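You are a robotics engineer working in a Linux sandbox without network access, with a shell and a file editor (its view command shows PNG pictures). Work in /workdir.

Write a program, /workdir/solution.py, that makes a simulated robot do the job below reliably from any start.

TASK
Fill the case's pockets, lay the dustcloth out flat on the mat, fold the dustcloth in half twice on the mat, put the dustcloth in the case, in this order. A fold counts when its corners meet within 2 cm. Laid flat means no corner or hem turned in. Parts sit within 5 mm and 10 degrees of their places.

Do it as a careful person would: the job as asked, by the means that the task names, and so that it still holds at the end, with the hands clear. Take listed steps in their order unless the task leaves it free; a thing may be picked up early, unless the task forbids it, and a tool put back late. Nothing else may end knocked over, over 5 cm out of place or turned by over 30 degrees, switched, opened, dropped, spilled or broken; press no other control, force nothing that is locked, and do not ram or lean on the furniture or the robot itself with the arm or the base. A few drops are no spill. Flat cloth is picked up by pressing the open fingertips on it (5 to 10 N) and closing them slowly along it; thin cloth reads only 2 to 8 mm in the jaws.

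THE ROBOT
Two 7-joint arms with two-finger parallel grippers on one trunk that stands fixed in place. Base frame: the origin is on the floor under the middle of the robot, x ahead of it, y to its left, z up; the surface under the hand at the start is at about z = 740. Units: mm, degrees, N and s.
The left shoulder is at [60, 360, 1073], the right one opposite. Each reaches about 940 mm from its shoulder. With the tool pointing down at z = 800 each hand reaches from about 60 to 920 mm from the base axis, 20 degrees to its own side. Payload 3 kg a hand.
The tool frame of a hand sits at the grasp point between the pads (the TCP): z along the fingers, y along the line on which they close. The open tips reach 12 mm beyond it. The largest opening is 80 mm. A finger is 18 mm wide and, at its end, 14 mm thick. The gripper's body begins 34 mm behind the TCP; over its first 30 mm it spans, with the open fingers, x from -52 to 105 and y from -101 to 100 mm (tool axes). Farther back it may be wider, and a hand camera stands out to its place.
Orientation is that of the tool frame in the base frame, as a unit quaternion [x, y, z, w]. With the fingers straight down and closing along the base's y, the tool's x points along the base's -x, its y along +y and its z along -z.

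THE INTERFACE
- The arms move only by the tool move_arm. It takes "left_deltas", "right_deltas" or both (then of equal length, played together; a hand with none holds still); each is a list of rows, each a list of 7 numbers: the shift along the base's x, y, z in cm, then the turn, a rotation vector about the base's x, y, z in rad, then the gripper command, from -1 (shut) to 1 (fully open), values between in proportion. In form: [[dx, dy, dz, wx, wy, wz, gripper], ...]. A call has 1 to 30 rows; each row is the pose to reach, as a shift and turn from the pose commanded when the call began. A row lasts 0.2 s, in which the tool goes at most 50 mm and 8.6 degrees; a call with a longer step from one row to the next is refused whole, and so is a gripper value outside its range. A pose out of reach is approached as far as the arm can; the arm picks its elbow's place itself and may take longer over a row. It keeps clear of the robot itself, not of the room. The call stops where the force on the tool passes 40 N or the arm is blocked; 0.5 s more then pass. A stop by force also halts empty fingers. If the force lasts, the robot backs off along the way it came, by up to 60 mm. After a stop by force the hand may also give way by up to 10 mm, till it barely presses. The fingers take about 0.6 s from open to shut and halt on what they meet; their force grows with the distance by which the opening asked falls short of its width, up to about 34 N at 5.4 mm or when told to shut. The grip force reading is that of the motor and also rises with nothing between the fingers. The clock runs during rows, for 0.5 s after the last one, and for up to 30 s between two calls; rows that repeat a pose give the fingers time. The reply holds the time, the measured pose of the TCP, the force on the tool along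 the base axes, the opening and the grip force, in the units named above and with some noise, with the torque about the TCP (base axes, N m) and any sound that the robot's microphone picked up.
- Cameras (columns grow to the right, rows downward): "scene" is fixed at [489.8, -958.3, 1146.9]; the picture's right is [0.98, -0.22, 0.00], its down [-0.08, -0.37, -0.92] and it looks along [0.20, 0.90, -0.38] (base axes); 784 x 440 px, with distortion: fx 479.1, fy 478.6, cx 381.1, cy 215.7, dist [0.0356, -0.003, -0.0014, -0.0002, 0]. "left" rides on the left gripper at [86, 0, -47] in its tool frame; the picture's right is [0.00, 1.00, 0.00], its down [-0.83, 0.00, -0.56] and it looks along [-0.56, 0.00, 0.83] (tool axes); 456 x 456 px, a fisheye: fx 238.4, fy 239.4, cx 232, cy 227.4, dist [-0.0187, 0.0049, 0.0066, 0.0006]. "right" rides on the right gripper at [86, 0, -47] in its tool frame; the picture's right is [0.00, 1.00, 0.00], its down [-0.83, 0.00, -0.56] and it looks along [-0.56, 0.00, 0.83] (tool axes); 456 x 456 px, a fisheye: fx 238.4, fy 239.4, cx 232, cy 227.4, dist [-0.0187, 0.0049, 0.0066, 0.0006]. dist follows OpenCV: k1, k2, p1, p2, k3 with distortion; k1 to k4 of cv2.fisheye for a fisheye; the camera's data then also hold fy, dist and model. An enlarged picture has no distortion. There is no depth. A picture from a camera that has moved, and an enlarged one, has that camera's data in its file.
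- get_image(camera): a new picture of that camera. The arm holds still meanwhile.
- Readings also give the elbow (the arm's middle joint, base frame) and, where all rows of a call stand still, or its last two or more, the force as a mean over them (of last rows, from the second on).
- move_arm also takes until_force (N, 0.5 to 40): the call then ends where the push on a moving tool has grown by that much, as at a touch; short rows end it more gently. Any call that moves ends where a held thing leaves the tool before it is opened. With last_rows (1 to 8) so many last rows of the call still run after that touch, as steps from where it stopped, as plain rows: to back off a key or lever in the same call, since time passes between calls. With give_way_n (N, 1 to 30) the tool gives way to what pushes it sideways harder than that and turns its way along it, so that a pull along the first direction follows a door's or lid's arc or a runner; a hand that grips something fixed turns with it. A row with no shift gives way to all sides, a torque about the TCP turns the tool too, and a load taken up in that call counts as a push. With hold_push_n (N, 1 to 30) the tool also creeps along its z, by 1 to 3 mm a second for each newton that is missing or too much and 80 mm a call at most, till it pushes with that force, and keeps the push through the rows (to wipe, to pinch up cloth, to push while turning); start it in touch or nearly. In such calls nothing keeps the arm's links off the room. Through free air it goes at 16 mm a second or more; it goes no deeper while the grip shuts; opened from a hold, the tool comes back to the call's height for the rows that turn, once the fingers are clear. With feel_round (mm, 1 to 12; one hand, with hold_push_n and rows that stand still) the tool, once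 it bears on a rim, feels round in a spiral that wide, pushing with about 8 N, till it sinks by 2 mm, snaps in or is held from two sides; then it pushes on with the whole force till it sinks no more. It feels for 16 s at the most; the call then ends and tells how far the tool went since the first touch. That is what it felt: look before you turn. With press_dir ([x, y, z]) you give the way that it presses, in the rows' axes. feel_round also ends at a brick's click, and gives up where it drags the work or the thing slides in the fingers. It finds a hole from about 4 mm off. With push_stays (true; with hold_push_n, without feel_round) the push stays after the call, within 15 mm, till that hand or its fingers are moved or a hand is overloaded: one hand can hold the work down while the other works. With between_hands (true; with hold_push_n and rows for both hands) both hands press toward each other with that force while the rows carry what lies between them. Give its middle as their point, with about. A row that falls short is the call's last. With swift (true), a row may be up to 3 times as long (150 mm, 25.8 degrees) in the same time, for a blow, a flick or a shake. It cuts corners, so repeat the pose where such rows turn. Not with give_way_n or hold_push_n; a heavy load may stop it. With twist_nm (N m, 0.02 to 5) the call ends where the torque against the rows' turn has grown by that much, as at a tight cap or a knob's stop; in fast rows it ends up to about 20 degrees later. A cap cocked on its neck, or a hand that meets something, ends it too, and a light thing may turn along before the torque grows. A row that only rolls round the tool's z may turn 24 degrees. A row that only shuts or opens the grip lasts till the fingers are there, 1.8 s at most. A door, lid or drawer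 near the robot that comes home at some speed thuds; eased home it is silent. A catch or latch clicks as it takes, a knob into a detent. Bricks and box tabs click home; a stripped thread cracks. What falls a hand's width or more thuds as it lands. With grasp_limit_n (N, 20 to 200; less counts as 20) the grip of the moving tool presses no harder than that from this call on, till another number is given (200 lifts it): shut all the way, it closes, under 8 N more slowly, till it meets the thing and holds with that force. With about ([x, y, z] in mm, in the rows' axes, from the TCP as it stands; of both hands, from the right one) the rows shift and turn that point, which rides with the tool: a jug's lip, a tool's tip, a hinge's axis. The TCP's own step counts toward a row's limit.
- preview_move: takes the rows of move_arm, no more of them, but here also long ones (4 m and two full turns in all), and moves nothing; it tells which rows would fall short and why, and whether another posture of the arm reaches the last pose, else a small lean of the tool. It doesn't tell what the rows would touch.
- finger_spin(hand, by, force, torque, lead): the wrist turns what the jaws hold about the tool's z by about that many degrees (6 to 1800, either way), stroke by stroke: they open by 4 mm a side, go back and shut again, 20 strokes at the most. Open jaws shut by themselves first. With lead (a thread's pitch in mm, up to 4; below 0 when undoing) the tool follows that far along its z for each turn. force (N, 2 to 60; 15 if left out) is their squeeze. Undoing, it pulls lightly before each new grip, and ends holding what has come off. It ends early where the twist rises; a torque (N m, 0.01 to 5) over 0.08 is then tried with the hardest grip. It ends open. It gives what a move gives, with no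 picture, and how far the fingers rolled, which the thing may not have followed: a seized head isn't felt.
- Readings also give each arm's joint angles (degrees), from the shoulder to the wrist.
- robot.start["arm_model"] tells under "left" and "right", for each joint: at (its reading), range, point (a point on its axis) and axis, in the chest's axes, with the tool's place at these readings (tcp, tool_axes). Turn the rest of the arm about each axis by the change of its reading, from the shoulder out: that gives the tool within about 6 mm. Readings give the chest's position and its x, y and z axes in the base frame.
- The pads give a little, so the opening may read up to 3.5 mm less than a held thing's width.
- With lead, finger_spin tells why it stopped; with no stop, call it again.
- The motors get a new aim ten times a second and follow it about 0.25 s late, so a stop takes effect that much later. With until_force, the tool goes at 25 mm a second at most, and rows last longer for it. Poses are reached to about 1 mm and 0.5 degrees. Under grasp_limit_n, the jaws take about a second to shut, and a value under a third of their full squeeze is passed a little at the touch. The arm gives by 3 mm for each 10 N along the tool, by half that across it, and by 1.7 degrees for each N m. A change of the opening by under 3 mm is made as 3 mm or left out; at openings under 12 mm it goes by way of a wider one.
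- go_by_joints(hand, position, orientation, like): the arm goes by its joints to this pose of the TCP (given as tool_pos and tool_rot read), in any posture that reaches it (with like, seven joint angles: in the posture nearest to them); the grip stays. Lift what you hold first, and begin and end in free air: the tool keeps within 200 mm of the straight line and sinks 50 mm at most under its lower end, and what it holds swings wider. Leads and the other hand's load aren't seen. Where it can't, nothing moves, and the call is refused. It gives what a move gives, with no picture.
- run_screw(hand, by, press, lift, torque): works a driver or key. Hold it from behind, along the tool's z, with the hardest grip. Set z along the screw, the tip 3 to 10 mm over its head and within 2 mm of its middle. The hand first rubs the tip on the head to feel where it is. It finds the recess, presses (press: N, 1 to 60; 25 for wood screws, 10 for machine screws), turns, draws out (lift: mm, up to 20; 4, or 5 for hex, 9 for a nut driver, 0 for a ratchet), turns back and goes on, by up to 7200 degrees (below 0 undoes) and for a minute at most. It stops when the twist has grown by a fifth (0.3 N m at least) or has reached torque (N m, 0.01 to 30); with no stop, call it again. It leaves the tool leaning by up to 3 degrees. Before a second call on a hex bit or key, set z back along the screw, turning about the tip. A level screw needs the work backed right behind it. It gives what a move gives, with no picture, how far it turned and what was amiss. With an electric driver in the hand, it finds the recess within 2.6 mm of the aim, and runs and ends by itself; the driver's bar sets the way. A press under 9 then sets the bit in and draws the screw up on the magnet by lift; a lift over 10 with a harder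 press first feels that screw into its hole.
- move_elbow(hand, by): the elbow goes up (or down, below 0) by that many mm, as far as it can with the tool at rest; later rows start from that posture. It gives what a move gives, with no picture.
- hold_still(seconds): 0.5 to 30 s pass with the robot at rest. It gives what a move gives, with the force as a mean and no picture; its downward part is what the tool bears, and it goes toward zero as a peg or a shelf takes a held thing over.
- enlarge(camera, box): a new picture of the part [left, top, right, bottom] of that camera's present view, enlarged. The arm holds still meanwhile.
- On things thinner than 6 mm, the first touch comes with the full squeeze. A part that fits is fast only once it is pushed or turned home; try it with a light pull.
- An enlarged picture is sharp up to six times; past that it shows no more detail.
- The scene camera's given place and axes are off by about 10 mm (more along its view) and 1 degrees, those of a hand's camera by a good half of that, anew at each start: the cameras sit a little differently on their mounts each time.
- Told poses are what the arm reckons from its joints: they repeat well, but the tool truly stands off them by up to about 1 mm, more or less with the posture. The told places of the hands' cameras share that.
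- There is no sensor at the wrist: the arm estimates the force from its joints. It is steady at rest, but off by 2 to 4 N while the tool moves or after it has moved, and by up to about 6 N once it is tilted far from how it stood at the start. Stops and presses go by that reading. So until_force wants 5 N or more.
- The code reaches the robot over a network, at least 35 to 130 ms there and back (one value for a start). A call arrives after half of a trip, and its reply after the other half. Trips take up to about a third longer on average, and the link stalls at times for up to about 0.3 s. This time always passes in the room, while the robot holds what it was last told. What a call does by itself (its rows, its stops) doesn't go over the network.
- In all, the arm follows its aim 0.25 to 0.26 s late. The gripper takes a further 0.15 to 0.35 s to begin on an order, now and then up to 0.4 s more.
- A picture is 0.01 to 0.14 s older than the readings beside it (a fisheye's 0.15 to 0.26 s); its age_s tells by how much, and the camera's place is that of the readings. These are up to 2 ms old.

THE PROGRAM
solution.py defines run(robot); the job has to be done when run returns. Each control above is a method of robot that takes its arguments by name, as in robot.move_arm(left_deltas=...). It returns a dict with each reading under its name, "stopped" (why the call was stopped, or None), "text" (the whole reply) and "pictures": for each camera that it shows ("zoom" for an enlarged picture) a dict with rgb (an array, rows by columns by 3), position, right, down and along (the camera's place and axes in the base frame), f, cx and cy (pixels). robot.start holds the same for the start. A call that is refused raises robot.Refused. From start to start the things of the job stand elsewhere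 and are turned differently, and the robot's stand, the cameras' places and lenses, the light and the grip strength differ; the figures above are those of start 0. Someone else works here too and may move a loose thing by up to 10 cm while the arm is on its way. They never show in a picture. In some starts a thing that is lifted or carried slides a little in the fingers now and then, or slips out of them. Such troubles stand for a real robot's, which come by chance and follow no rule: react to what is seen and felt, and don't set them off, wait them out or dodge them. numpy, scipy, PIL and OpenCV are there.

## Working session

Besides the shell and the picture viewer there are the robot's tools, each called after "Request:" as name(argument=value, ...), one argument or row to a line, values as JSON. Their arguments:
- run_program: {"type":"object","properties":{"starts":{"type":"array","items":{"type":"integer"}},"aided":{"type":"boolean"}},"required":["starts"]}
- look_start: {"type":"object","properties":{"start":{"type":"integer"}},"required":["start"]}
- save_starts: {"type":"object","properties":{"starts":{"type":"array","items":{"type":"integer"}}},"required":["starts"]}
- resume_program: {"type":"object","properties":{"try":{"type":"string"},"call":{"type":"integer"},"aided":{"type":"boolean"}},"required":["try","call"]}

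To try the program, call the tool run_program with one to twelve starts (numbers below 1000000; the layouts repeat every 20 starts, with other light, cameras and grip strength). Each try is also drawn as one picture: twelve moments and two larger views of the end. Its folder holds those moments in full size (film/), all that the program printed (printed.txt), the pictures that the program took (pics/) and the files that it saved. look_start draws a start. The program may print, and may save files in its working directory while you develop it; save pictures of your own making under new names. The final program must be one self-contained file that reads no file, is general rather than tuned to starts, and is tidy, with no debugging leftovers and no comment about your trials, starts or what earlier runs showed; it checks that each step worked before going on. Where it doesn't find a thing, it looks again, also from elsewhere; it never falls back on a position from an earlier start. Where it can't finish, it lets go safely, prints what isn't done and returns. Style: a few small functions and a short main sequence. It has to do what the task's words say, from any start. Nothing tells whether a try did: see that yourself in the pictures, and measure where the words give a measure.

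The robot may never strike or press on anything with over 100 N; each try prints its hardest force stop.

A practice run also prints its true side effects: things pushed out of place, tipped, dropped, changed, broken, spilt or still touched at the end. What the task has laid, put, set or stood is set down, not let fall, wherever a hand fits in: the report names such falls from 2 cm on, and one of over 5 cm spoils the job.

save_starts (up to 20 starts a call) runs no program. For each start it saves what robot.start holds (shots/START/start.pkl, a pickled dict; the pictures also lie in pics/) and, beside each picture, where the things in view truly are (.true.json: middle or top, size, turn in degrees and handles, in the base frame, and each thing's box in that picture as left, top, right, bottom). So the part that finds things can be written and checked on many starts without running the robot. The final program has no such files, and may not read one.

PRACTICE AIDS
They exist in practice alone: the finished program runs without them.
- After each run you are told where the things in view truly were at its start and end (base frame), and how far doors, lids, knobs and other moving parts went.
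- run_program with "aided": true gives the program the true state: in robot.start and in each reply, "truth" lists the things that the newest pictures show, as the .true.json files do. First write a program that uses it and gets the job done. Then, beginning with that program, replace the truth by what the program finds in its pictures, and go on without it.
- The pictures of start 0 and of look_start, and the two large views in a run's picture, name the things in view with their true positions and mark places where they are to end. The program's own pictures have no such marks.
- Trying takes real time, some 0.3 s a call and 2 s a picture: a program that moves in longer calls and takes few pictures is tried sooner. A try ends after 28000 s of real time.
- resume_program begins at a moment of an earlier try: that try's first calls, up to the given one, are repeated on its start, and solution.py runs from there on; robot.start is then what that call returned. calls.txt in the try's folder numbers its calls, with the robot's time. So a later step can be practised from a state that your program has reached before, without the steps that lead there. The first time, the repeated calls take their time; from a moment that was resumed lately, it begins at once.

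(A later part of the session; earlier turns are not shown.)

```bash
cd /workdir; cat dev/src/45_hold.py dev/src/50_sight.py dev/src/60_flat.py dev/src/70_fold.py
```

```text
# ---------------------------------------------------------------- holding the cloth

HOVER_Z, PINCH_OPENING = 860.0, 44.0
PRESSING = {"press_dir": [0, 0, -1]}


@dataclass
class Pinch:
    """Where and how the fingers are set on the cloth; a wider second try moves that place inward."""
    at: np.ndarray
    attitude: tuple
    inward: np.ndarray = 0.0

    def waypoint(self, hand, opening=PINCH_OPENING):
        at = self.at + self.inward * (opening - PINCH_OPENING) / 2
        return standing(hand, vec(at[:2], TABLE_Z), self.attitude, opening)


def has_cloth(hand):
    return hand.opening == 0 and hand.reading("width") > 0.6


def with_tips_at(hand, point, attitude):
    return hand.waypoint(point - tool_turn(attitude).apply(12 * UP), attitude, 0)


def standing(hand, point, attitude, opening):
    """The waypoint that has the fingertips' lowest edge on a point."""
    return hand.waypoint(point - tool_turn(attitude).apply([-9 * np.sign(attitude[1]), 0, 12]), attitude, opening)


def outward(hand):
    return vec(90 * hand.side, 0, 0)


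def aside(hand):
    return hand.waypoint(vec(470, 320 * hand.side, 1020), (60 * hand.side, 0, 0))


def hover(rig, goals):
    """Takes empty hands up, across and down to their waypoints."""
    def lifted(waypoint):
        return raised(waypoint, max(HOVER_Z - waypoint[2], 0))

    rig.move({hand: [lifted(hand.here), lifted(goal), goal] for hand, goal in goals.items()})


def together(*stations):
    """The paths of both hands through stations that each give a waypoint for either hand."""
    return {hand: [station[hand] for station in stations] for hand in stations[0]}


def shut_pressing(rig, hands, push, drift=0.0):
    """Shuts the fingers slowly while they press on the cloth, and lifts them a little."""
    def rows(hand, width):
        return [hand.toward(hand.pose.at + drift * min(step, width) / 2, opening=max(width - step, 0) * (width > 12))
                for step in steps]

    for _ in range(5):
        steps = vec(0, 0, 0, np.arange(0, max(hand.reading("width") for hand in hands) + 8, 4))
        with suppress(Slip):
            rig.play({hand: rows(hand, hand.reading("width")) for hand in hands}, hold_push_n=push, **PRESSING)
            break
    with suppress(Slip):
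        rig.play({hand: [hand.toward(hand.pose.at + z * UP, opening=0) for z in (5, 10, 15, 20)] for hand in hands})
    say("shut", *[(hand.name, float(hand.reading("width"))) for hand in hands])


def pinch(rig, pinches):
    """Pinches the cloth with hands that are already over their places, and again more widely where one gets none."""
    for opening, push in (PINCH_OPENING, 9), (54, 10), (64, 10):
        goals = {hand: place.waypoint(hand, opening) for hand, place in pinches.items() if not has_cloth(hand)}
        rig.move({hand: [raised(goal, 22)] * 3 + [raised(goal, 10)] for hand, goal in goals.items()}, speed=15)
        rig.move({hand: [goal] for hand, goal in goals.items()}, speed=1.5, until_force=6)
        shut_pressing(rig, goals, push)
        if all(map(has_cloth, pinches)):
            return
    raise Mishap("the cloth would not be pinched")


def plan_pinch(bench, hand, at, way, inward):
    """A pinch with the camera side toward a compass direction, or as near to it as reach and room allow, or None."""
    heights = bench.heights(6)
    for twist in 0, 20, -20, 180, 40, -40, 160, 200, 140, 220:
        for lean in 0, 12, 24, -15:
            place = Pinch(at, (way + twist, lean, 0), inward)
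            low = raised(place.waypoint(hand), 6)
            hull = Pose(low[:3], tool_turn(low[3:6]))(hand_points(PINCH_OPENING))
            if hand.reaches(low[:3], low[3:6], 5) and bench.overlap(heights, hull) <= 0:
                return place
    return None


def tip_pinch(bench, hand, tip):
    inward = -heading(tip.way)
    return plan_pinch(bench, hand, tip.at + 31 * inward, tip.way, inward)


def grasp(rig, pinches):
    say("grasp", *[(hand.name, vec(place.at[:2], place.attitude[:2]).round()) for hand, place in pinches.items()])
    hover(rig, {hand: raised(place.waypoint(hand), 60) for hand, place in pinches.items()})
    pinch(rig, pinches)


def release(rig, hands, away=(0, 0, 15), opening=40):
    """Opens the fingers, draws them off the cloth and lifts them."""
    rig.move({hand: [hand.toward(opening=opening)] * 3 + [hand.toward(hand.pose.at + away + z * UP, opening=opening) for z in (0, 60)]
              for hand in hands}, speed=12)


def put_down(bench):
    """After a mishap: clears the free hands away, and lets what the others still hold down on the mat."""
    rig = bench.rig
    holders = [hand for hand in rig.hands if has_cloth(hand)]
    for hand in set(rig.hands) - set(holders):
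        with suppress(Mishap):
            rig.move({hand: [hand.toward(opening=50)] * 3 + [hand.toward(hand.pose.at + [-40 * (hand.pose.at[0] < bench.edge_x), 0, 10])]})
        with suppress(Mishap):
            hover(rig, {hand: aside(hand)})
            hand.raise_elbow()
    if holders:
        shift = vec(690, bench.lane, 0) - np.mean([hand.pose.at for hand in holders], 0)
        with suppress(Mishap):
            rig.move({hand: [hand.toward(vec(hand.pose.at[:2], max(hand.pose.at[2], 900)))] +
                      [hand.toward(vec((hand.pose.at + shift)[:2] + [x, 0], z)) for x, z in ((30, 950), (-30, 790))]
                      for hand in holders}, speed=20)
        release(rig, holders)
# ---------------------------------------------------------------- seeing the cloth

SHORT_SIDE, LONG_SIDE = 293.0, 350.0
cloth_yellow = tinted(46, 30, 0.11)


@dataclass(eq=False)
class Tip:
    """A point where the cloth's outline juts out, and the direction in which it points."""
    at: np.ndarray
    way: float


class Cloth:
    """The cloth as one picture shows it, taken as lying at the plan's level."""

    def __init__(self, view, plan, outline_px):
        self.view, self.plan = view, plan
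        self.mask = cv2.fillPoly(np.zeros(plan.shape, np.uint8), [outline_px], 1)
        ring = plan.world(np.vstack([outline_px, outline_px[:1]]))
        run = vec(0, np.cumsum(norm(np.diff(ring, axis=0))))
        self.outline = np.transpose([np.interp(np.arange(0, run[-1], 2.0), run, axis) for axis in ring.T])
        self.area = self.mask.sum() * plan.cell ** 2
        self.middle = plan.world(np.argwhere(self.mask).mean(0)[::-1])

    def covers(self, points):
        px = np.clip(np.round(self.plan.pixels(points)).astype(int), 0, np.array(self.plan.shape[::-1]) - 1)
        return self.mask[px[..., 1], px[..., 0]] > 0

    def farthest(self, way):
        return self.outline[np.argmax(self.outline @ heading(way))]

    @cached_property
    def tips(self):
        ahead, behind = (unit(np.roll(self.outline, step, 0) - self.outline) for step in (-18, 18))
        inward = unit(ahead + behind)
        sharpness = np.where(self.covers(self.outline + 6 * inward), (ahead * behind).sum(1), -1)
        sharpest = (sharpness == maximum_filter1d(sharpness, 21, mode="wrap")) & (sharpness > -0.62)
        return [Tip(at, bearing(-way)) for at, way in zip(self.outline[sharpest], inward[sharpest])]

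    def hem_between(self, one, other):
        """The share of the way between two tips along which the hem's stripe can be followed, and that course."""
        along, steps = unit(other.at - one.at), np.arange(15, norm(other.at - one.at) - 15, 2.0)
        offsets = np.arange(-45.0, 46)
        band = one.at + steps[:, None, None] * along + offsets[:, None] * np.cross(UP, along)
        rgb = cv2.GaussianBlur(self.view.sample(band) / self.view.grey, (0, 0), 0.7)
        pale = rgb[..., 2] / np.maximum(rgb[..., 0], 1e-3)
        stripe = np.clip((np.minimum(np.roll(pale, 4, 1), np.roll(pale, -4, 1)) - pale - 0.03) / 0.05, 0, 1)
        totals = [np.where(np.abs(offsets) < 18, stripe[0], -np.inf)]
        for row in stripe[1:] * self.covers(band[1:]):
            totals.append(row + maximum_filter1d(totals[-1], 3))
        course = [np.argmax(np.where(np.abs(offsets) < 18, totals[-1], -np.inf))]
        for total in totals[-2::-1]:
            course.append(np.argmax(np.where(np.abs(offsets - offsets[course[-1]]) < 2, total, -np.inf)))
        return totals[-1][course[0]] / len(steps), band[np.arange(len(steps)), course[::-1]]

    def fit(self, size):
        """The pose of the rectangle of this size (along x, along y) that fits the outline best, and the widest gap."""
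        def gaps(x, points):
            return (np.abs(Pose(self.middle + vec(x[:2], 0), turn(x[2])).inverse()(points)[:, :2]) - vec(size) / 2).max(1)

        best = min((least_squares(gaps, [0, 0, yaw], args=(self.outline[::3],), loss="soft_l1") for yaw in (0, -40, 40, 80)),
                   key=lambda fit: fit.cost).x
        pose = Pose(self.middle + vec(best[:2], 0), turn(wrap(best[2], 180)))
        corner_gaps = norm(pose(block(*size, 0))[:, None] - self.outline).min(1)
        return pose, max(np.abs(gaps(best, self.outline)).max(), corner_gaps.max() - 2)


def find_cloth(view, plan, hidden):
    """The largest yellow patch outside the hidden part of the plan, or None."""
    rgb = view.sample(plan.points)
    yellow = (cloth_yellow(*view.colours(plan)) | (rgb[..., :2].min(-1) > 245)) & ~hidden
    if yellow.sum() * plan.cell ** 2 < 5000:
        return None
    red = np.float32(rgb[..., 0])
    yellow &= red > 0.35 * np.percentile(red[yellow], 90)
    brighter_side = 2 * red > cv2.dilate(red, disc(4)) + cv2.erode(red, disc(4))
    found = blobs(grown(yellow, -3) | yellow & brighter_side, least=5000 / plan.cell ** 2)
    return Cloth(view, plan, max(found, key=cv2.contourArea)) if found else None


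def out_of_sight(bench, view, plan, other_hand):
    """The part of a plan where other yellow things may show: the leaflet, the wall, the pockets and the other hand."""
    pockets = bench.case(block(135, 250, 95) + [107, 0, 0])
    hidden = (plan.points[..., 0] > bench.mat.at[0] + 205) | (plan.points[..., 1] > bench.wall_y)
    for points in pockets, other_hand.pose(hand_points(0)):
        hidden |= plan.footprint(view.cast(points, plan.origin[2]))
    return hidden


def see_cloth(bench, near):
    """Looks for the cloth from above with a free hand, first near the given point and then elsewhere."""
    rig, spots = bench.rig, [near] + [bench.mat.at + [-30, y, 0] for y in (0, 300, -330, 150, -150)]
    for _ in range(9):
        spot = vec(np.clip(spots.pop(0)[:2], [660, bench.case.at[1]], [770, bench.wall_y - 220]), bench.mat.at[2] + 1)
        hand = rig.left if has_cloth(rig.right) or (spot[1] > 140 and not has_cloth(rig.left)) else rig.right
        other, plan = rig.other(hand), Plan(spot, 290, 380, 1.0)
        goals = {hand: hand.gazing(spot, 380, (0, 20, 0)), other: aside(other)}
        hover(rig, {hand: vec(goal[:6], FULL_OPENING) for hand, goal in goals.items() if not has_cloth(hand)})
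        view = hand.look()
        cloth = find_cloth(view, plan, out_of_sight(bench, view, plan, other))
        if cloth and (has_cloth(other) or abs(cloth.middle[1] - spot[1]) < 110 or not spots or norm(cloth.middle - near) < 30):
            view = hand.look(surroundings(cloth.outline, 20))
            bench.cloth = find_cloth(view, plan, out_of_sight(bench, view, plan, other)) or cloth
            say("cloth", bench.cloth.middle, round(bench.cloth.area / 1025), tcloth() and (tcloth()[0].astype(int).tolist(), tcloth()[1]))
            return bench.cloth
        if cloth:
            near = cloth.middle
            spots.insert(0, near)
        if not spots:
            break
    raise Trouble("the dustcloth was not found")
# ---------------------------------------------------------------- laying the cloth flat

def trail(bench, hand):
    """Lifts the cloth clear with one hand and draws it out along the table, so that a corner trails last."""
    rig, side = bench.rig, hand.side
    start, end = bench.lane - 80 * side, bench.lane + (330 if side > 0 else -200)
    hanging = tipped(outward(hand), 30, -45 * side)
    hover(rig, {rig.other(hand): aside(rig.other(hand))})
    rig.move({hand: [hand.toward(hand.pose.at + 120 * UP), hand.waypoint(vec(620, start + 120 * side, 1210), hanging),
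                     hand.waypoint(vec(630, start, 1200), hanging)]}, speed=25)
    rig.rest(1.0)
    rig.move({hand: [hand.waypoint(vec(660, end, 790), outward(hand))]}, speed=22)


def abreast(bench, spacing, x, z):
    return {hand: hand.waypoint(vec(x, bench.lane + hand.side * spacing / 2, z), outward(hand)) for hand in bench.rig.hands}


def stretch(bench, z):
    """Lifts the cloth with both hands and draws them apart till it is taut. Gives their spacing."""
    rig = bench.rig
    spacing = norm(rig.left.pose.at - rig.right.pose.at) - 10
    rig.move(together({hand: hand.toward(hand.pose.at + 50 * UP) for hand in rig.hands},
                      abreast(bench, spacing, 690, 920), abreast(bench, spacing, 770, z)), speed=20)
    rig.move(together(abreast(bench, spacing + 110, 770, z)), speed=2, until_force=6)
    rig.rest(1.0)
    say("stretch", spacing + 10, norm(rig.left.pose.at - rig.right.pose.at), rig.left.reading("width"), rig.right.reading("width"))
    if not all(map(has_cloth, rig.hands)):
        raise Slip("the cloth slipped as it was stretched")
    return norm(rig.left.pose.at - rig.right.pose.at) - 4


def pinch_any(bench, tips, hands):
    """Pinches the first of the tips that one of the hands can get at. Gives that hand."""
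    for tip in tips:
        for hand in hands:
            place = tip_pinch(bench, hand, tip)
            if place:
                if len(hands) > 1:
                    hover(bench.rig, {bench.rig.other(hand): aside(bench.rig.other(hand))})
                grasp(bench.rig, {hand: place})
                return hand
    raise Mishap("no tip of the cloth is in reach")


def open_by_diagonal(bench, cloth):
    """Gets hold of two opposite corners and lays the cloth down doubled, so that all four corners show."""
    rig, tips = bench.rig, sorted(cloth.tips, key=lambda tip: tip.at[0])
    for _ in range(3):
        hand = pinch_any(bench, tips, rig.hands)
        trail(bench, hand)
        cloth = see_cloth(bench, vec(700, bench.lane - 20 * hand.side, 0))
        tips = sorted(cloth.tips, key=lambda tip: -norm(tip.at - hand.pose.at))
        say("tail", tips[0].at, tips[0].way, norm((tips[0].at - hand.pose.at)[:2]))
        if tips and norm((tips[0].at - hand.pose.at)[:2]) > 380:
            pinch_any(bench, tips[:1], [rig.other(hand)])
            spacing = stretch(bench, 1010)
            rig.move(together(abreast(bench, spacing, 785, 950), abreast(bench, spacing, 590, 765)), speed=18)
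            release(rig, rig.hands)
            return
        release(rig, [hand])


def corner_pinch(bench, hand, cloth, tip, along, inward):
    """A pinch across the hem at a corner that lies open, or else None."""
    for inset in 11, 18:
        start, way = tip.at + inset * along, bearing(-along)
        if cloth.covers(start - 4 * along + np.arange(12, 66, 6)[:, None] * inward).all():
            place = plan_pinch(bench, hand, start + 31 * inward, way, inward)
            return place if place and abs(place.attitude[0] - way) < 25 else None
    return None


def plan_hem(bench, cloth):
    """The best pinches at the ends of a long hem that lies on top, and whether both ends lie open; or None."""
    plans = []
    for ends in combinations(sorted(cloth.tips, key=lambda tip: -tip.at[1]), 2):
        span = ends[0].at - ends[1].at
        if 300 < norm(span) < 370 and span[1] > 0.55 * norm(span):
            share, course = cloth.hem_between(*ends)
            across = np.cross(UP, unit(span))
            across *= np.sign(cloth.covers(course + 30 * across).mean() - cloth.covers(course - 30 * across).mean() + 1e-3)
            pinches, open_ends = {}, 0
            for hand, tip, stripe in zip(bench.rig.hands, ends, (course, course[::-1])):
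                along = unit(stripe[25] - stripe[3])
                inward = np.cross(UP, along) * np.sign(np.cross(UP, along) @ across)
                place = corner_pinch(bench, hand, cloth, tip, along, inward)
                pinches[hand], open_ends = place or tip_pinch(bench, hand, tip), open_ends + bool(place)
            say("hem", ends[0].at[:2], ends[1].at[:2], round(float(share), 2), norm(span), open_ends, all(pinches.values()))
            if share > 0.75 and all(pinches.values()):
                plans.append((share + 0.2 * open_ends + norm(span) / 150, pinches, open_ends == 2 and norm(span) > 335))
    return max(plans, key=lambda plan: plan[0])[1:] if plans else None


def slide(bench, corners, goals, inset):
    """Presses on the cloth by its left and right corner, inset along x, and slides these to their goals."""
    def pressing(points):
        return {hand: standing(hand, vec(point[0] + inset, point[1] - 45 * hand.side, bench.mat.at[2] - 0.8), (0, 22, 0), 0)
                for hand, point in zip(rig.hands, points)}

    rig, start, end = bench.rig, pressing(corners), pressing(goals)
    say("slide", np.array(corners)[:, :2].ravel(), np.array(goals)[:, :2].ravel())
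    hover(rig, {hand: raised(start[hand], 14) for hand in rig.hands})
    rig.move(together(start, start), speed=2)
    say("press", rig.left.reading("contact_force"), rig.right.reading("contact_force"))
    rig.move(together(end, end), speed=8)
    say("slid", rig.left.reading("contact_force"), rig.right.reading("contact_force"))
    rig.move({hand: [raised(end[hand], 30)] for hand in rig.hands}, speed=10)


def hem_corners(pose, end):
    """The left and the right corner of the flat cloth's near (-1) or far (1) hem."""
    return pose([[end * SHORT_SIDE / 2, side * LONG_SIDE / 2, 0] for side in (1, -1)])


def slide_flat(bench, pose, goal):
    """Draws the flat cloth to a new pose by the hem that leads."""
    end = 1 if goal.at[0] > pose.at[0] else -1
    slide(bench, hem_corners(pose, end), hem_corners(goal, end), -25 if end > 0 else 65)


def flat_place(bench):
    return Pose(vec(bench.mat.at[0] - 17, bench.lane, bench.mat.at[2]), turn(0))


def lay_by_hem(bench, pinches, neat):
    """Hangs the cloth from a long hem and lays it down. Held neatly, it is let go with that hem hanging over the table's
    edge, where the pinched creases fall open, and is then drawn back onto the mat."""
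    rig, edge = bench.rig, bench.edge_x
    grasp(rig, pinches)
    spacing = stretch(bench, 1065)
    neat = neat and spacing > 305
    way = [(770, 1020), (edge + 5, 790), (edge - 45, 755)] if neat else [(790, 1030), (edge + 20, 770)]
    rig.move(together(*[abreast(bench, spacing, x, z) for x, z in way]), speed=20)
    release(rig, rig.hands, (-20, 0, 30), 50)
    if neat:
        cloth = see_cloth(bench, flat_place(bench).at)
        slide(bench, [cloth.farthest(45), cloth.farthest(-45)], hem_corners(flat_place(bench), 1), -25)


def lay_flat(bench):
    """Works on the cloth till it lies flat and square on the mat. Gives its pose."""
    for _ in range(12):
        cloth = see_cloth(bench, bench.cloth.middle if bench.cloth else bench.mat.at + [-30, 300, 0])
        pose, gap = cloth.fit((SHORT_SIDE, LONG_SIDE))
        over_mat = (np.abs(bench.mat.inverse()(cloth.outline)[:, :2]) - vec(MAT_SIZE) / 2).max()
        say("flat?", gap, pose.at, pose.yaw, over_mat)
        try:
            if gap < 9 and abs(pose.yaw) < 25:
                if over_mat < -3:
                    return pose
                slide_flat(bench, pose, flat_place(bench))
            elif hem := plan_hem(bench, cloth):
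                lay_by_hem(bench, *hem)
            else:
                open_by_diagonal(bench, cloth)
        except Mishap as mishap:
            say("mishap", mishap)
            put_down(bench)
    raise Trouble("the dustcloth could not be laid flat")
# ---------------------------------------------------------------- folding the cloth and putting it away

STRIP_SIZE, PACKET_SIZE = (291.0, 170.0), (147.0, 170.0)


def far_hand(bench):
    """The hand on whose side the mat lies. The first crease ends up on that side."""
    return bench.rig.right if bench.mat.at[1] < 0 else bench.rig.left


def draw_to_edge(bench, pose):
    """Slides the flat cloth to the table's edge, where both its long hems are in reach. Gives its pose."""
    goal = Pose(vec(bench.edge_x - 7 + SHORT_SIDE / 2, bench.mat.at[1] + 10 * far_hand(bench).side, 0), turn(0))
    for _ in range(4):
        slide_flat(bench, pose, goal)
        pose, gap = see_cloth(bench, goal.at + [40, 0, 0]).fit((SHORT_SIDE, LONG_SIDE))
        say("at edge?", gap, pose.at, pose.yaw, goal.at)
        if gap > 14:
            break
        if abs(pose.at[0] - goal.at[0]) < 8 and abs(pose.at[1] - goal.at[1]) < 25 and abs(pose.yaw) < 5:
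            return pose
    raise Mishap("the cloth would not slide flat")


def fold_once(bench, pose):
    """Lifts the cloth by the middles of its long hems, so that it hangs doubled, and lays it down sideways as a strip
    whose near end juts out over the table's edge."""
    def held(x, y, z, near_tilt, far_tilt, far_lean=9):
        return {hand: with_tips_at(hand, vec(bench.edge_x + x + reach, middle + way * y, z), tipped((0, lean, 0), tilt, -90 * way))
                for hand, reach, lean, tilt in ((near, 0, 12, near_tilt), (far, span, far_lean, far_tilt))}

    rig, far = bench.rig, far_hand(bench)
    near, way, middle = rig.other(far), far.side, np.clip(0, bench.mat.at[1] - 100, bench.mat.at[1] + 100)
    pinches = {near: Pinch(pose([12 - SHORT_SIDE / 2, -2 * way, 0]), (pose.yaw, 12, 0)),
               far: Pinch(pose([SHORT_SIDE / 2 - 10, -2 * way, 0]), (pose.yaw, 11, 0))}
    hover(rig, {hand: place.waypoint(hand) + vec(0, 100 * hand.side, 60, 0, 0, 0, 0) for hand, place in pinches.items()})
    rig.move({hand: [raised(place.waypoint(hand), 40)] for hand, place in pinches.items()})
    pinch(rig, pinches)
    span = norm(far.pose(12 * UP) - near.pose(12 * UP))
    rig.move(together(held(-20, 30, 935, 0, 0)), speed=14)
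    far.go(far.pose.at + [20, 0, 0], speed=2, until_force=5)
    rig.rest(0.5)
    span = norm(far.pose(12 * UP) - near.pose(12 * UP)) - 2
    say("span", span, near.reading("width"), far.reading("width"))
    rig.move(together(held(-3, -115, 930, 10, 25, 14)), speed=14, spin=3)
    rig.rest(1.0)
    rig.move(together(held(-3, -100, 905, 14, 25, 14), held(-3, 40, 778, 16, 20), held(-3, 90, 752, 16, 18)), speed=10, spin=3)
    release(rig, rig.hands, (0, 23 * way, 15), 20)
    rig.move({hand: [hand.toward(hand.pose.at + [0, 110 * hand.side, 20])] for hand in rig.hands})


def sides_at(cloth, x):
    """The y of the outline's left and right side near that x."""
    ys = cloth.outline[np.abs(cloth.outline[:, 0] - x) < 6, 1]
    if len(ys) == 0:
        raise Mishap("the cloth is not where it was laid")
    return ys.max(), ys.min()


def hook(rig, spots):
    """Gets a finger of either hand under the strip's jutting end, at the given spots, and grips it."""
    def hooking(x, z, out=0, opening=60):
        attitudes = {hand: tipped((85 * hand.side, 0, 0), 50, -5 * hand.side) for hand in rig.hands}
        return {hand: hand.waypoint(vec(spots[hand][0] + x, spots[hand][1] + out * hand.side, z)
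                                    - tool_turn(attitude).apply([0, hand.side * opening / 2, 12]), attitude, opening)
                for hand, attitude in attitudes.items()}

    level = TABLE_Z + 3
    hover(rig, {hand: hand.waypoint(vec(500, spots[hand][1] + 150 * hand.side, 900), outward(hand), 60) for hand in rig.hands})
    rig.move(together(hooking(-34, level + 47, 100), hooking(-44, level - 31, 30)), speed=30)
    rig.move(together(hooking(-24, level - 35), hooking(-1, level - 35), hooking(-1, level - 21)), speed=10)
    rig.move(together(hooking(0, level)), speed=5)
    rig.move(together(*[hooking(0, level, 0, opening) for opening in (50, 40, 30, 20, 10, 0, 0, 0)]))
    say("hooked", rig.left.reading("width"), rig.right.reading("width"))
    if not all(map(has_cloth, rig.hands)):
        raise Mishap("the strip's end was missed")


def fold_again(bench):
    """Takes the strip's near end by both corners and lays it on the far end."""
    def held(share, z, tilt):
        return {hand: with_tips_at(hand, vec(start[hand] + share * (end[hand] - start[hand]), z),
                                   tipped(tipped(outward(hand), tilt, 0), 3.8, -90 * hand.side)) for hand in rig.hands}

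    rig, strip = bench.rig, see_cloth(bench, vec(700, 0, 0))
    far_x = np.percentile(strip.outline[strip.outline[:, 0] > strip.farthest(0)[0] - 15, 0], 60)
    near_sides, far_sides = sides_at(strip, bench.edge_x + 15), sides_at(strip, far_x - 25)
    say("strip", far_x, vec(near_sides), vec(far_sides))
    if not (8 < bench.edge_x + STRIP_SIZE[0] - far_x < 45 and all(150 < np.ptp(ys) < 186 for ys in (near_sides, far_sides))):
        raise Mishap("the first fold is not neat")
    hook(rig, {hand: vec(bench.edge_x - 6, y - 15 * hand.side) for hand, y in zip(rig.hands, near_sides)})
    start = {hand: hand.pose(12 * UP)[:2] for hand in rig.hands}
    end = {hand: vec(2 * far_x - STRIP_SIZE[0] - start[hand][0] - 13, y - 15 * hand.side) for hand, y in zip(rig.hands, far_sides)}
    rig.move(together(held(0.03, 775, 48), held(0.2, 825, 35), held(0.45, 850, 15), held(0.7, 825, 0),
                      held(0.9, 782, -5), held(1, 762, -5)), speed=12, spin=4)
    rig.move({hand: [hand.toward(opening=20)] * 3 + [hand.toward(hand.pose.at + shift, opening=20)
                                                     for shift in ([2, 0, 35], [-20, 30 * hand.side, 90])] for hand in rig.hands}, speed=8)
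    for hand in rig.hands:
        hand.raise_elbow()


def see_packet(bench, near, tolerance):
    """The pose of the twice folded cloth. Corners that do not meet would make it larger or uneven."""
    cloth = see_cloth(bench, near)
    pose, gap = cloth.fit(PACKET_SIZE)
    say("packet", gap, pose.at, pose.yaw, cv2.minAreaRect(np.float32(cloth.outline[:, :2]))[1])
    if gap > tolerance:
        raise Mishap("the cloth is not folded neatly")
    return pose


def bite_crease(bench):
    """Grips all four layers of the packet across its last crease: one finger pins them while the other turns the crease up.
    Gives the packet's pose."""
    rig, hand = bench.rig, bench.rig.right
    for _ in range(3):
        pose = see_packet(bench, vec(730, 0, 0), 14)
        inward = heading(pose.yaw)
        spot = pose([5 - PACKET_SIZE[0] / 2, -32 * far_hand(bench).side, 0])
        goal = standing(hand, vec(spot[:2], bench.mat.at[2] + 0.6), (pose.yaw - 90, 0, 0), 50)
        hover(rig, {hand: raised(goal, 14)})
        rig.move({hand: [goal]}, speed=1.5)
        shut_pressing(rig, [hand], 22, inward)
        if has_cloth(hand):
            return pose
        release(rig, [hand])
    raise Mishap("the folded cloth would not be gripped")


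def put_in_case(bench):
    """Carries the packet hanging, and draws it in over the case's side wall so that it comes to lie flat."""
    def over_bay(x, y, z, tilt=0):
        point = bench.case(BAY_MIDDLE + [far_hand(bench).side * x, y, z])
        return hand.waypoint(point, tipped((bench.case.yaw, 0, 0), tilt, bench.case.yaw + 90))

    rig, hand = bench.rig, bench.rig.right
    inward, at = heading(bite_crease(bench).yaw), hand.pose.at
    rig.move({hand: [hand.toward(at + 15 * inward + 85 * UP), hand.toward(at + 40 * inward + 185 * UP)]}, speed=14)
    rig.move({hand: [over_bay(8, 250, 211), over_bay(8, 195, 201)]}, speed=14, spin=4)
    rig.rest(1.0)
    rig.move({hand: [over_bay(8, 70, 116, 10), over_bay(20, -10, 71, 10), over_bay(30, -70, 34)]}, speed=10, spin=3)
    release(rig, [hand], (0, -15, 10), 24)
    see_packet(bench, bench.case(BAY_MIDDLE), 25)
    beyond = np.abs(bench.case.inverse()(bench.cloth.outline) - BAY_MIDDLE)[:, :2] - vec(BAY_SIZE) / 2
    say("in bay", beyond.max(0))
    if beyond.max() > 10:
        raise Mishap("the cloth is not all in the case")


def stow_cloth(bench):
    """Lays the cloth flat, folds it twice and puts it away, beginning anew if a step goes wrong."""
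    for _ in range(3):
        pose = lay_flat(bench)
        checkpoint(bench, "cpflat")
        try:
            fold_once(bench, draw_to_edge(bench, pose))
            checkpoint(bench, "cpstrip")
            fold_again(bench)
            checkpoint(bench, "cppacket")
            put_in_case(bench)
            return
        except Mishap as mishap:
            say("mishap", mishap)
            put_down(bench)
    raise Trouble("the dustcloth is not folded and in the case")
```

```bash
cd /workdir; cat dev/xp.py
```

```text
MAX_CALLS, MAX_REAL = 200, 700
def tipped(attitude, angle, way=0.0):
    return attitude_of(Rotation.from_rotvec(np.radians(angle)*heading(way-90.0))*tool_turn(attitude))
def tip_wp(hand, point, attitude, opening, floor=742):
    rot=tool_turn(attitude); tip=rot.apply([0,0,12]); low=rot.apply(lattice([-9,9],[-opening/2-14,opening/2+14],[12]))[:,2].min()
    return hand.waypoint(vec(point[:2]-tip[:2],floor+0.6-low),attitude,opening)
def pinch(hand, point, attitude, opening=30, press=2.0, rows=10, push=7, floor=742, last=0):
    rig=hand.rig; h=hand
    w=tip_wp(hand,point,attitude,opening,floor)
    far=norm(h.pose.at[:2]-w[:2])>10
    rig.move({h:[vec(w[:2],max(h.pose.at[2],w[2]+(60 if far else 12)),w[3:]),w+vec(0,0,12,0,0,0,0)]})
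    h.go(w[:3]-4*UP,w[3:6],until_force=5,speed=1.5); z=h.pose.at[2]
    h.go(h.pose.at-press*UP,speed=0.7); f=h.reading('contact_force')[2]; t=rig.readings['time']
    try: rig.play({h:[h.toward(h.pose.at+vec(0.05*(k%2+1),0,0),opening=o) for k,o in enumerate([*np.linspace(opening,last,rows),0,0,0])]},**(dict(hold_push_n=push,press_dir=[0,0,-1]) if push else {}))
    except Mishap: say('MISHAP')
    t=rig.readings['time']-t; z1=h.pose.at[2]; f1=h.reading('contact_force')[2]; h.go(h.pose.at+8*UP,speed=4)
    say('pinch',h.name,point[:2],vec(attitude),(opening,press,rows,push,last),'touch',z-w[2],f,'end',z1-w[2],f1,'dt',t,'WIDTH',h.reading('width'))
    return h.reading('width')>0.6
def tc():
    t=tcloth(); return t and (t[0].astype(int).tolist(),t[1])
def top(rig,z=380):
    L,R=rig.hands
    rig.move({h:[h.toward(h.pose.at+60*UP)] for h in rig.hands})
    rig.move({R:[R.gazing(vec(730,-40,742),z,(0,20,0))],L:[L.waypoint(vec(500,330,1050),(90,0,0))]}); v=R.look(vec(730,-40,742)+block(340,420,0)); say(tc()); return v
def release(rig,hands,away=None,opening=30):
    rig.move({h:[h.toward(opening=opening)]*2+[h.toward(h.pose.at+40*UP+(away[h] if away else 0),opening=opening)] for h in hands},speed=10)
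def side(box=(250,120,560,320)):
    _RIG[0].robot.enlarge(camera='scene',box=list(box))
def touch(hand, point, attitude, opening, floor=742, press=0.0):
    w=tip_wp(hand,point,attitude,opening,floor)
    hand.rig.move({hand:[vec(w[:2],max(hand.pose.at[2],w[2]+60),w[3:]),w+vec(0,0,10,0,0,0,0)]})
    hand.go(w[:3]-4*UP,w[3:6],until_force=5,speed=1.5)
    return hand.pose.at[2]-w[2]
def lean_for(hand, point, facing):
    for lean in range(0,50,5):
        a=tipped((facing,0,0),lean,bearing(point-hand.shoulder))
        if hand.overreach(vec(point[:2],800),a)<-5: break
    return a

def both_up(rig):
    rig.move({h:[h.toward(vec(h.pose.at[:2],max(h.pose.at[2],900))),h.waypoint(vec(650,-50+200*h.side,900),(60*h.side,0,0))] for h in rig.hands})
def lean0(hand, point, facing):
    for lean in range(0,50,3):
        if hand.overreach(vec(point[:2],790),(facing,lean,0))<0: break
    return (facing,lean,0)
def hem_pinch(h, corner, along, inward, facing=None, opening=30, side=8, inset=8, lean=None, **k):
    p=vec(corner[:2],742)+heading(float(along))*(opening/2+side)+heading(float(inward))*inset
    f=inward+180 if facing is None else facing
    a=lean0(h,p,f) if lean is None else (f,lean,0)
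    return pinch(h,p,a,opening,rows=int(opening/3.7),**k)
def unpinch(rig,hands,opening=34,slide=None,push=4):
    rows={h:[h.toward()]*3+[h.toward(h.pose.at+(slide[h]*k/8 if slide else 0)+vec(0.05*(k%2),0,0),opening=opening*k/8) for k in range(1,9)] for h in hands}
    try: rig.play({h:r+[r[-1]]*2 for h,r in rows.items()},hold_push_n=push,press_dir=[0,0,-1])
    except Mishap as m: say(m)
    say('unpinched',*[vec(h.pose.at,h.reading('contact_force'),h.reading('width')) for h in hands])
def tpinch(h, p, a, opening, rows=10, push=7, twist=0, undo=True, pic=False):
    rig=h.rig; w=tip_wp(h,p,a,opening)
    rig.move({h:[vec(w[:2],max(h.pose.at[2],w[2]+25),w[3:]),w+vec(0,0,6,0,0,0,0)]})
    t0=rig.readings['time']
    try:
        rig.play({h:[w+vec(0,0,z,0,0,0,0) for z in (4,2.5,1,0,-0.5)]})
        f0=h.reading('contact_force')[2]
        for n in range(4):
            op=min(opening,h.reading('width'))
            try:
                rig.play({h:[h.toward(opening=op)]*(3 if n==0 else 0)+[h.toward(h.pose.at+vec(0.05*(k%2+1),0,0),opening=o) for o,k in zip([*np.arange(op,0,-opening/rows),0,0],range(99))]},hold_push_n=push,press_dir=[0,0,-1]); break
            except Mishap as m:
                if 'left the tool' not in str(m): raise
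    except Mishap: say('MISHAP'); f0=0
    f1=h.reading('contact_force')[2]; z=h.pose.at[2]; t=rig.readings['time']-t0; w0=h.reading('width')
    try: h.go(h.pose.at+14*UP,speed=5)
    except Mishap: pass
    wd=h.reading('width')
    say('pinch',h.name,p[:2],vec(a),'open',opening,'rows',rows,'push',push,'twist',twist,'f',f0,f1,'z',z-w[2],'dt',t,'WIDTH',w0,wd)
    if pic: h.look()
    if undo and wd>0.6:
        h.go(vec(h.pose.at[:2],z+1),speed=5); unpinch(rig,[h],opening+4); h.go(h.pose.at+10*UP,speed=5)
    return wd>0.6
def hem(h, corner, along, inward, facing=None, side=7, inset=7, lean=None):
    for op,push in ((44,9),(52,10),(60,10)):
        p=vec(corner[:2],742)+heading(float(along))*(op/2+side)+heading(float(inward))*inset
        f=inward+180 if facing is None else facing
        a=lean0(h,p,f) if lean is None else (f,lean,0)
        p=p+heading(float(f))*9*np.sign(a[1])*(abs(a[1])>5)*0.5
        h.rig.move({h:[h.toward(vec(p[:2],max(790,h.pose.at[2])),a,op)]})
        if tpinch(h,p,a,op,op//4,push,undo=False): return True
    raise Trouble('no pinch')
def spread(rig, most=60, force=5):
    L,R=rig.hands; d=unit(L.pose.at-R.pose.at)
    rig.move({h:[h.toward(h.pose.at+h.side*d*most)] for h in rig.hands},speed=2,until_force=force)
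    rig.rest(0.5); say('spread',norm(L.pose.at-R.pose.at),L.reading('contact_force'),R.reading('contact_force'))
    return norm(L.pose.at-R.pose.at)
def gaps():
    c=tcloth()[0]; return [round(float(norm(c[i]-c[j]))) for i,j in ((0,3),(1,2),(0,1),(2,3),(0,2),(1,3))]
def variant():
    import os
    for k in range(50):
        try: os.mkdir(f'/tmp/var/{k}'); return k
        except FileExistsError: pass
def close_on(h, opening, rows=11, push=9):
    rig=h.rig; t0=rig.readings['time']
    try:
        for n in range(4):
            op=min(opening,h.reading('width'))
            try:
                rig.play({h:[h.toward(opening=op)]*(3 if n==0 else 0)+[h.toward(h.pose.at+vec(0.05*(k%2+1),0,0),opening=o) for o,k in zip([*np.arange(op,0,-opening/rows),0,0],range(99))]},**(dict(hold_push_n=push,press_dir=[0,0,-1]) if push else {})); break
            except Mishap as m:
                if 'left the tool' not in str(m): raise
    except Mishap as m: say('MISHAP',m)
    w0=h.reading('width'); z=h.pose.at[2]
    try: h.go(h.pose.at+14*UP,speed=5)
    except Mishap: pass
    say('closed',h.name,'z',z,'dt',rig.readings['time']-t0,'WIDTH',w0,h.reading('width'))
    return h.reading('width')>0.6
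def pin(h, p, a, tries=((44,9),(52,10),(60,10)), pic=False):
    for op,push in tries:
        w=tip_wp(h,vec(p[:2],0),a,op)
        assert h.overreach(w[:3],w[3:6])<6, h.overreach(w[:3],w[3:6])
        h.rig.move({h:[vec(w[:2],max(h.pose.at[2],w[2]+25),w[3:]),w+vec(0,0,7,0,0,0,0)]})
        h.go(w[:3]-0.5*UP,speed=1.5)
        if pic: h.look()
        if close_on(h,op,op//4,push): return True
    raise Trouble('no pinch')
def pair(rig, mid, phi, span, tip=0, way=0, leanL=0, leanR=0):
    L,R=rig.hands; u=heading(float(phi))
    return {L:L.waypoint(mid+u*span/2,tipped((phi,leanL,0),tip,way)),R:R.waypoint(mid-u*span/2,tipped((phi+180,leanR,0),tip,way))}
def chain(rig,*ws): return {h:[w[h] for w in ws] for h in rig.hands}
def edge_wp(h,p,a,op,floor=742):
    """waypoint with the lowest edge of the fingertips on p"""
    return tip_wp(h,vec(p[:2],0)+heading(float(a[0]))*9*np.cos(np.radians(a[1]))*np.sign(a[1]),a,op,floor)
def close_both(rig,hands,opening,push=9,step=4):
    t0=rig.readings['time']
    for n in range(5):
        op=min(opening,max(h.reading('width') for h in hands))
        try:
            rig.play({h:[h.toward(opening=min(op,h.reading('width')))]*(3 if n==0 else 0)+[h.toward(h.pose.at+vec(0.05*(k%2+1),0,0),opening=min(o,h.reading('width'))) for o,k in zip([*np.arange(op,0,-step),0,0],range(99))] for h in hands},hold_push_n=push,press_dir=[0,0,-1]); break
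        except Mishap as m:
            if 'left the tool' not in str(m): raise
    w0=[h.reading('width') for h in hands]
    try: rig.move({h:[h.toward(h.pose.at+14*UP,opening=0)] for h in hands},speed=5)
    except Mishap: pass
    say('closed dt',rig.readings['time']-t0,'WIDTH',vec(*w0),vec(*[h.reading('width') for h in hands]))
def over_look(h,p,facing,half=60):
    a=(facing,15,0); h.rig.move({h:[h.waypoint(vec(p[:2],742+150)-tool_turn(a).apply(LENS),a,44)]}); return h.look(vec(p[:2],742)+block(2*half,2*half,0))
from scipy.signal import find_peaks
def hem_at(v,N,n):
    u=heading(bearing(n)+90); s=np.arange(-20,20,0.25); out=[]
    for lo,hi in ((22,36),(-36,-22)):
        prof=v.sample(vec(N[:2],743)+s[:,None,None]*n+np.linspace(lo,hi,15)[None,:,None]*u).astype(float).mean(1)
        edge=s[np.argmax(prof[:,0]>(prof[0,0]+prof[-1,0])/2)]
        pk,_=find_peaks(-prof[:,2]/prof[:,0],prominence=0.08)
        st=[x for x in s[pk] if x>edge+2.5]
        out.append((edge,max(st)-edge-5))
    return np.array(out)
def bite(h,p,way,opening=50,inside=32,push=8,share=1.0):
    """across a crease at p; way points into the cloth"""
    rig=h.rig; n=heading(float(way)); a=(180,0,0); w=tip_wp(h,vec(p[:2],0)+n*(inside-opening/2),a,opening,744)
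    rig.move({h:[w+vec(0,0,70,0,0,0,0),w+vec(0,0,12,0,0,0,0)]}); h.go(w[:3],speed=1.5); h.look()
    for k in range(5):
        op=min(opening,h.reading('width')); at=h.pose.at
        try:
            rig.play({h:[h.toward(opening=op)]*(3 if k==0 else 0)+[h.toward(at+share*n*(op-o)/2,opening=o) for o in [*np.arange(op,0,-4),0,0]]},hold_push_n=push,press_dir=[0,0,-1]); break
        except Mishap as m:
            if 'left the tool' not in str(m): raise
    say('bite',h.reading('width'),h.pose.at-w[:3],tc(),gaps()); h.look()
def stroke(h,p,a,shift,opening=44,floor=742,push=4):
    w=tip_wp(h,vec(p[:2],0),a,opening,floor)
    h.rig.move({h:[vec(w[:2],max(h.pose.at[2],w[2]+70),w[3:]),w+vec(0,0,12,0,0,0,0)]})
    h.go(w[:3]+0.5*UP,speed=1.5); h.look(); h.rig.move({h:[h.toward()]*3+[h.toward(h.pose.at+shift)]},speed=3,hold_push_n=push,press_dir=[0,0,-1]); say('stroke',h.pose.at-w[:3],tc(),gaps())
    h.go(h.pose.at+60*UP,speed=15)
def hook_wp(h,q,tilt,opening,way=0.0):
    a=tipped((way+90*h.side,0,0),tilt,way); rot=tool_turn(a); u=heading(way)*np.cos(np.radians(tilt))+UP*np.sin(np.radians(tilt))
    return h.waypoint(q-rot.apply([0,0,12])+u*opening/2,a,opening)
def preview(paths):
    rig=_RIG[0]; d={}
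    for h,pts in paths.items():
        pose=h.pose; d[h.name+'_deltas']=[vec((p[:3]-pose.at)/10,(tool_turn(p[3:6])*pose.rot.inv()).as_rotvec(),np.clip(2*p[6]/80-1,-1,1)).tolist() for p in pts]
    return rig.robot._r.preview_move(**d)['text']
def at_tip(h,p,a,op=0): return h.waypoint(p-tool_turn(a).apply([0,0,12]),a,op)
def tips(h): return h.pose([0,0,12])
import re
def pv(paths):
    t=preview(paths); return ' | '.join(l[:5]+' '+(re.search(r'\((row.*?mm)',l).group(1) if '(row' in l else l[:40]) for l in t.split('\n'))
def up(w,z): return w+vec(0,0,z,0,0,0,0)
def ends():
    c=tcloth()[0]; o=np.argsort(c[:,0]); return c,o,c[o[:2]].mean(0),c[o[2:]].mean(0)
def bite2(h,p,way,facing,opening,inside,tilt=6,push=8):
    rig=h.rig; n=heading(float(way)); a=tipped((facing,0,0),tilt,way); w=tip_wp(h,vec(p[:2],0)+n*(inside-opening/2),a,opening,742)
    rig.move({h:[up(w,70),up(w,12)]}); h.go(w[:3],speed=1.5); h.look(); u=n*np.cos(np.radians(tilt))
    for k in range(5):
        op=min(opening,h.reading('width')); at=h.pose.at
        try:
            rig.play({h:[h.toward(opening=op)]*(3 if k==0 else 0)+[h.toward(at+u*(op-o)/2,opening=o) for o in [*np.arange(op,0,-4),0,0]]},hold_push_n=push,press_dir=[0,0,-1]); break
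        except Mishap as m:
            if 'left the tool' not in str(m): raise
    say('bite',h.reading('width'),h.pose.at-w[:3],tc(),gaps()); h.look()
def stow(R,way,facing,x=676):
    rig=R.rig; at=R.pose.at; n=heading(float(way))
    rig.play({R:[R.toward(at+[0,0,z],opening=0) for z in (5,10,15)]}); say("lifted",R.pose.at-at)
    rig.move({R:[R.toward(at+15*n+90*UP,(facing,0,0)),R.toward(at+40*n+190*UP,(facing,0,0))]},speed=14); rig.rest(0.5); say('HANG',R.reading('width'),tc(),gaps()); side((250,100,500,350))
    f=facing+90-way
    B=lambda y,z,tip=0: R.waypoint(vec(x,y,z),tipped((f,0,0),tip,90))
    rig.move({R:[B(-160,955,0),B(-215,945,0)]},speed=14,spin=4); rig.rest(1); say(tc(),gaps())
    rig.move({R:[B(-340,860,10),B(-420,815,10),B(-480,778,0)]},speed=10,spin=3); say(tc(),gaps())
    rig.move({R:[R.toward(opening=24)]*2+[R.toward(R.pose.at+[0,-15,10],opening=24),R.toward(R.pose.at+[0,-20,100],opening=24)]},speed=10)
    rig.move({R:[R.gazing(vec(676,-410,744),260,(f,10,0))]}); R.look(vec(676,-410,744)+block(200,250,40)); say('STOWED',tc(),gaps())
def stow2(R,x=676,z=812,end=-480):
    rig=R.rig; at=R.pose.at; a=(-180,0,0)
    rig.play({R:[R.toward(at+[0,0,z_],opening=0) for z_ in (5,10,15)]}); say("lifted",R.pose.at-at)
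    B=lambda x,y,z: R.waypoint(vec(x,y,z),a)
    rig.move({R:[B(at[0]-8,at[1]-15,785),B(x,-170,z-15),B(x,-270,z)]},speed=12); say(R.reading('width'),tc(),gaps()); side((300,180,600,400))
    rig.move({R:[B(x,-390,z)]},speed=10); say(tc(),gaps()); side((300,180,600,400))
    rig.move({R:[B(x,-440,z-12),B(x,end,776)]},speed=10,spin=3); say(tc(),gaps())
    rig.move({R:[R.toward(opening=24)]*2+[R.toward(R.pose.at+[0,-12,10],opening=24),R.toward(R.pose.at+[0,-15,100],opening=24)]},speed=10)
    rig.move({R:[R.gazing(vec(676,-410,744),260,(-180,10,0))]}); R.look(vec(676,-410,744)+block(200,250,40)); say('STOWED',tc(),gaps())
```

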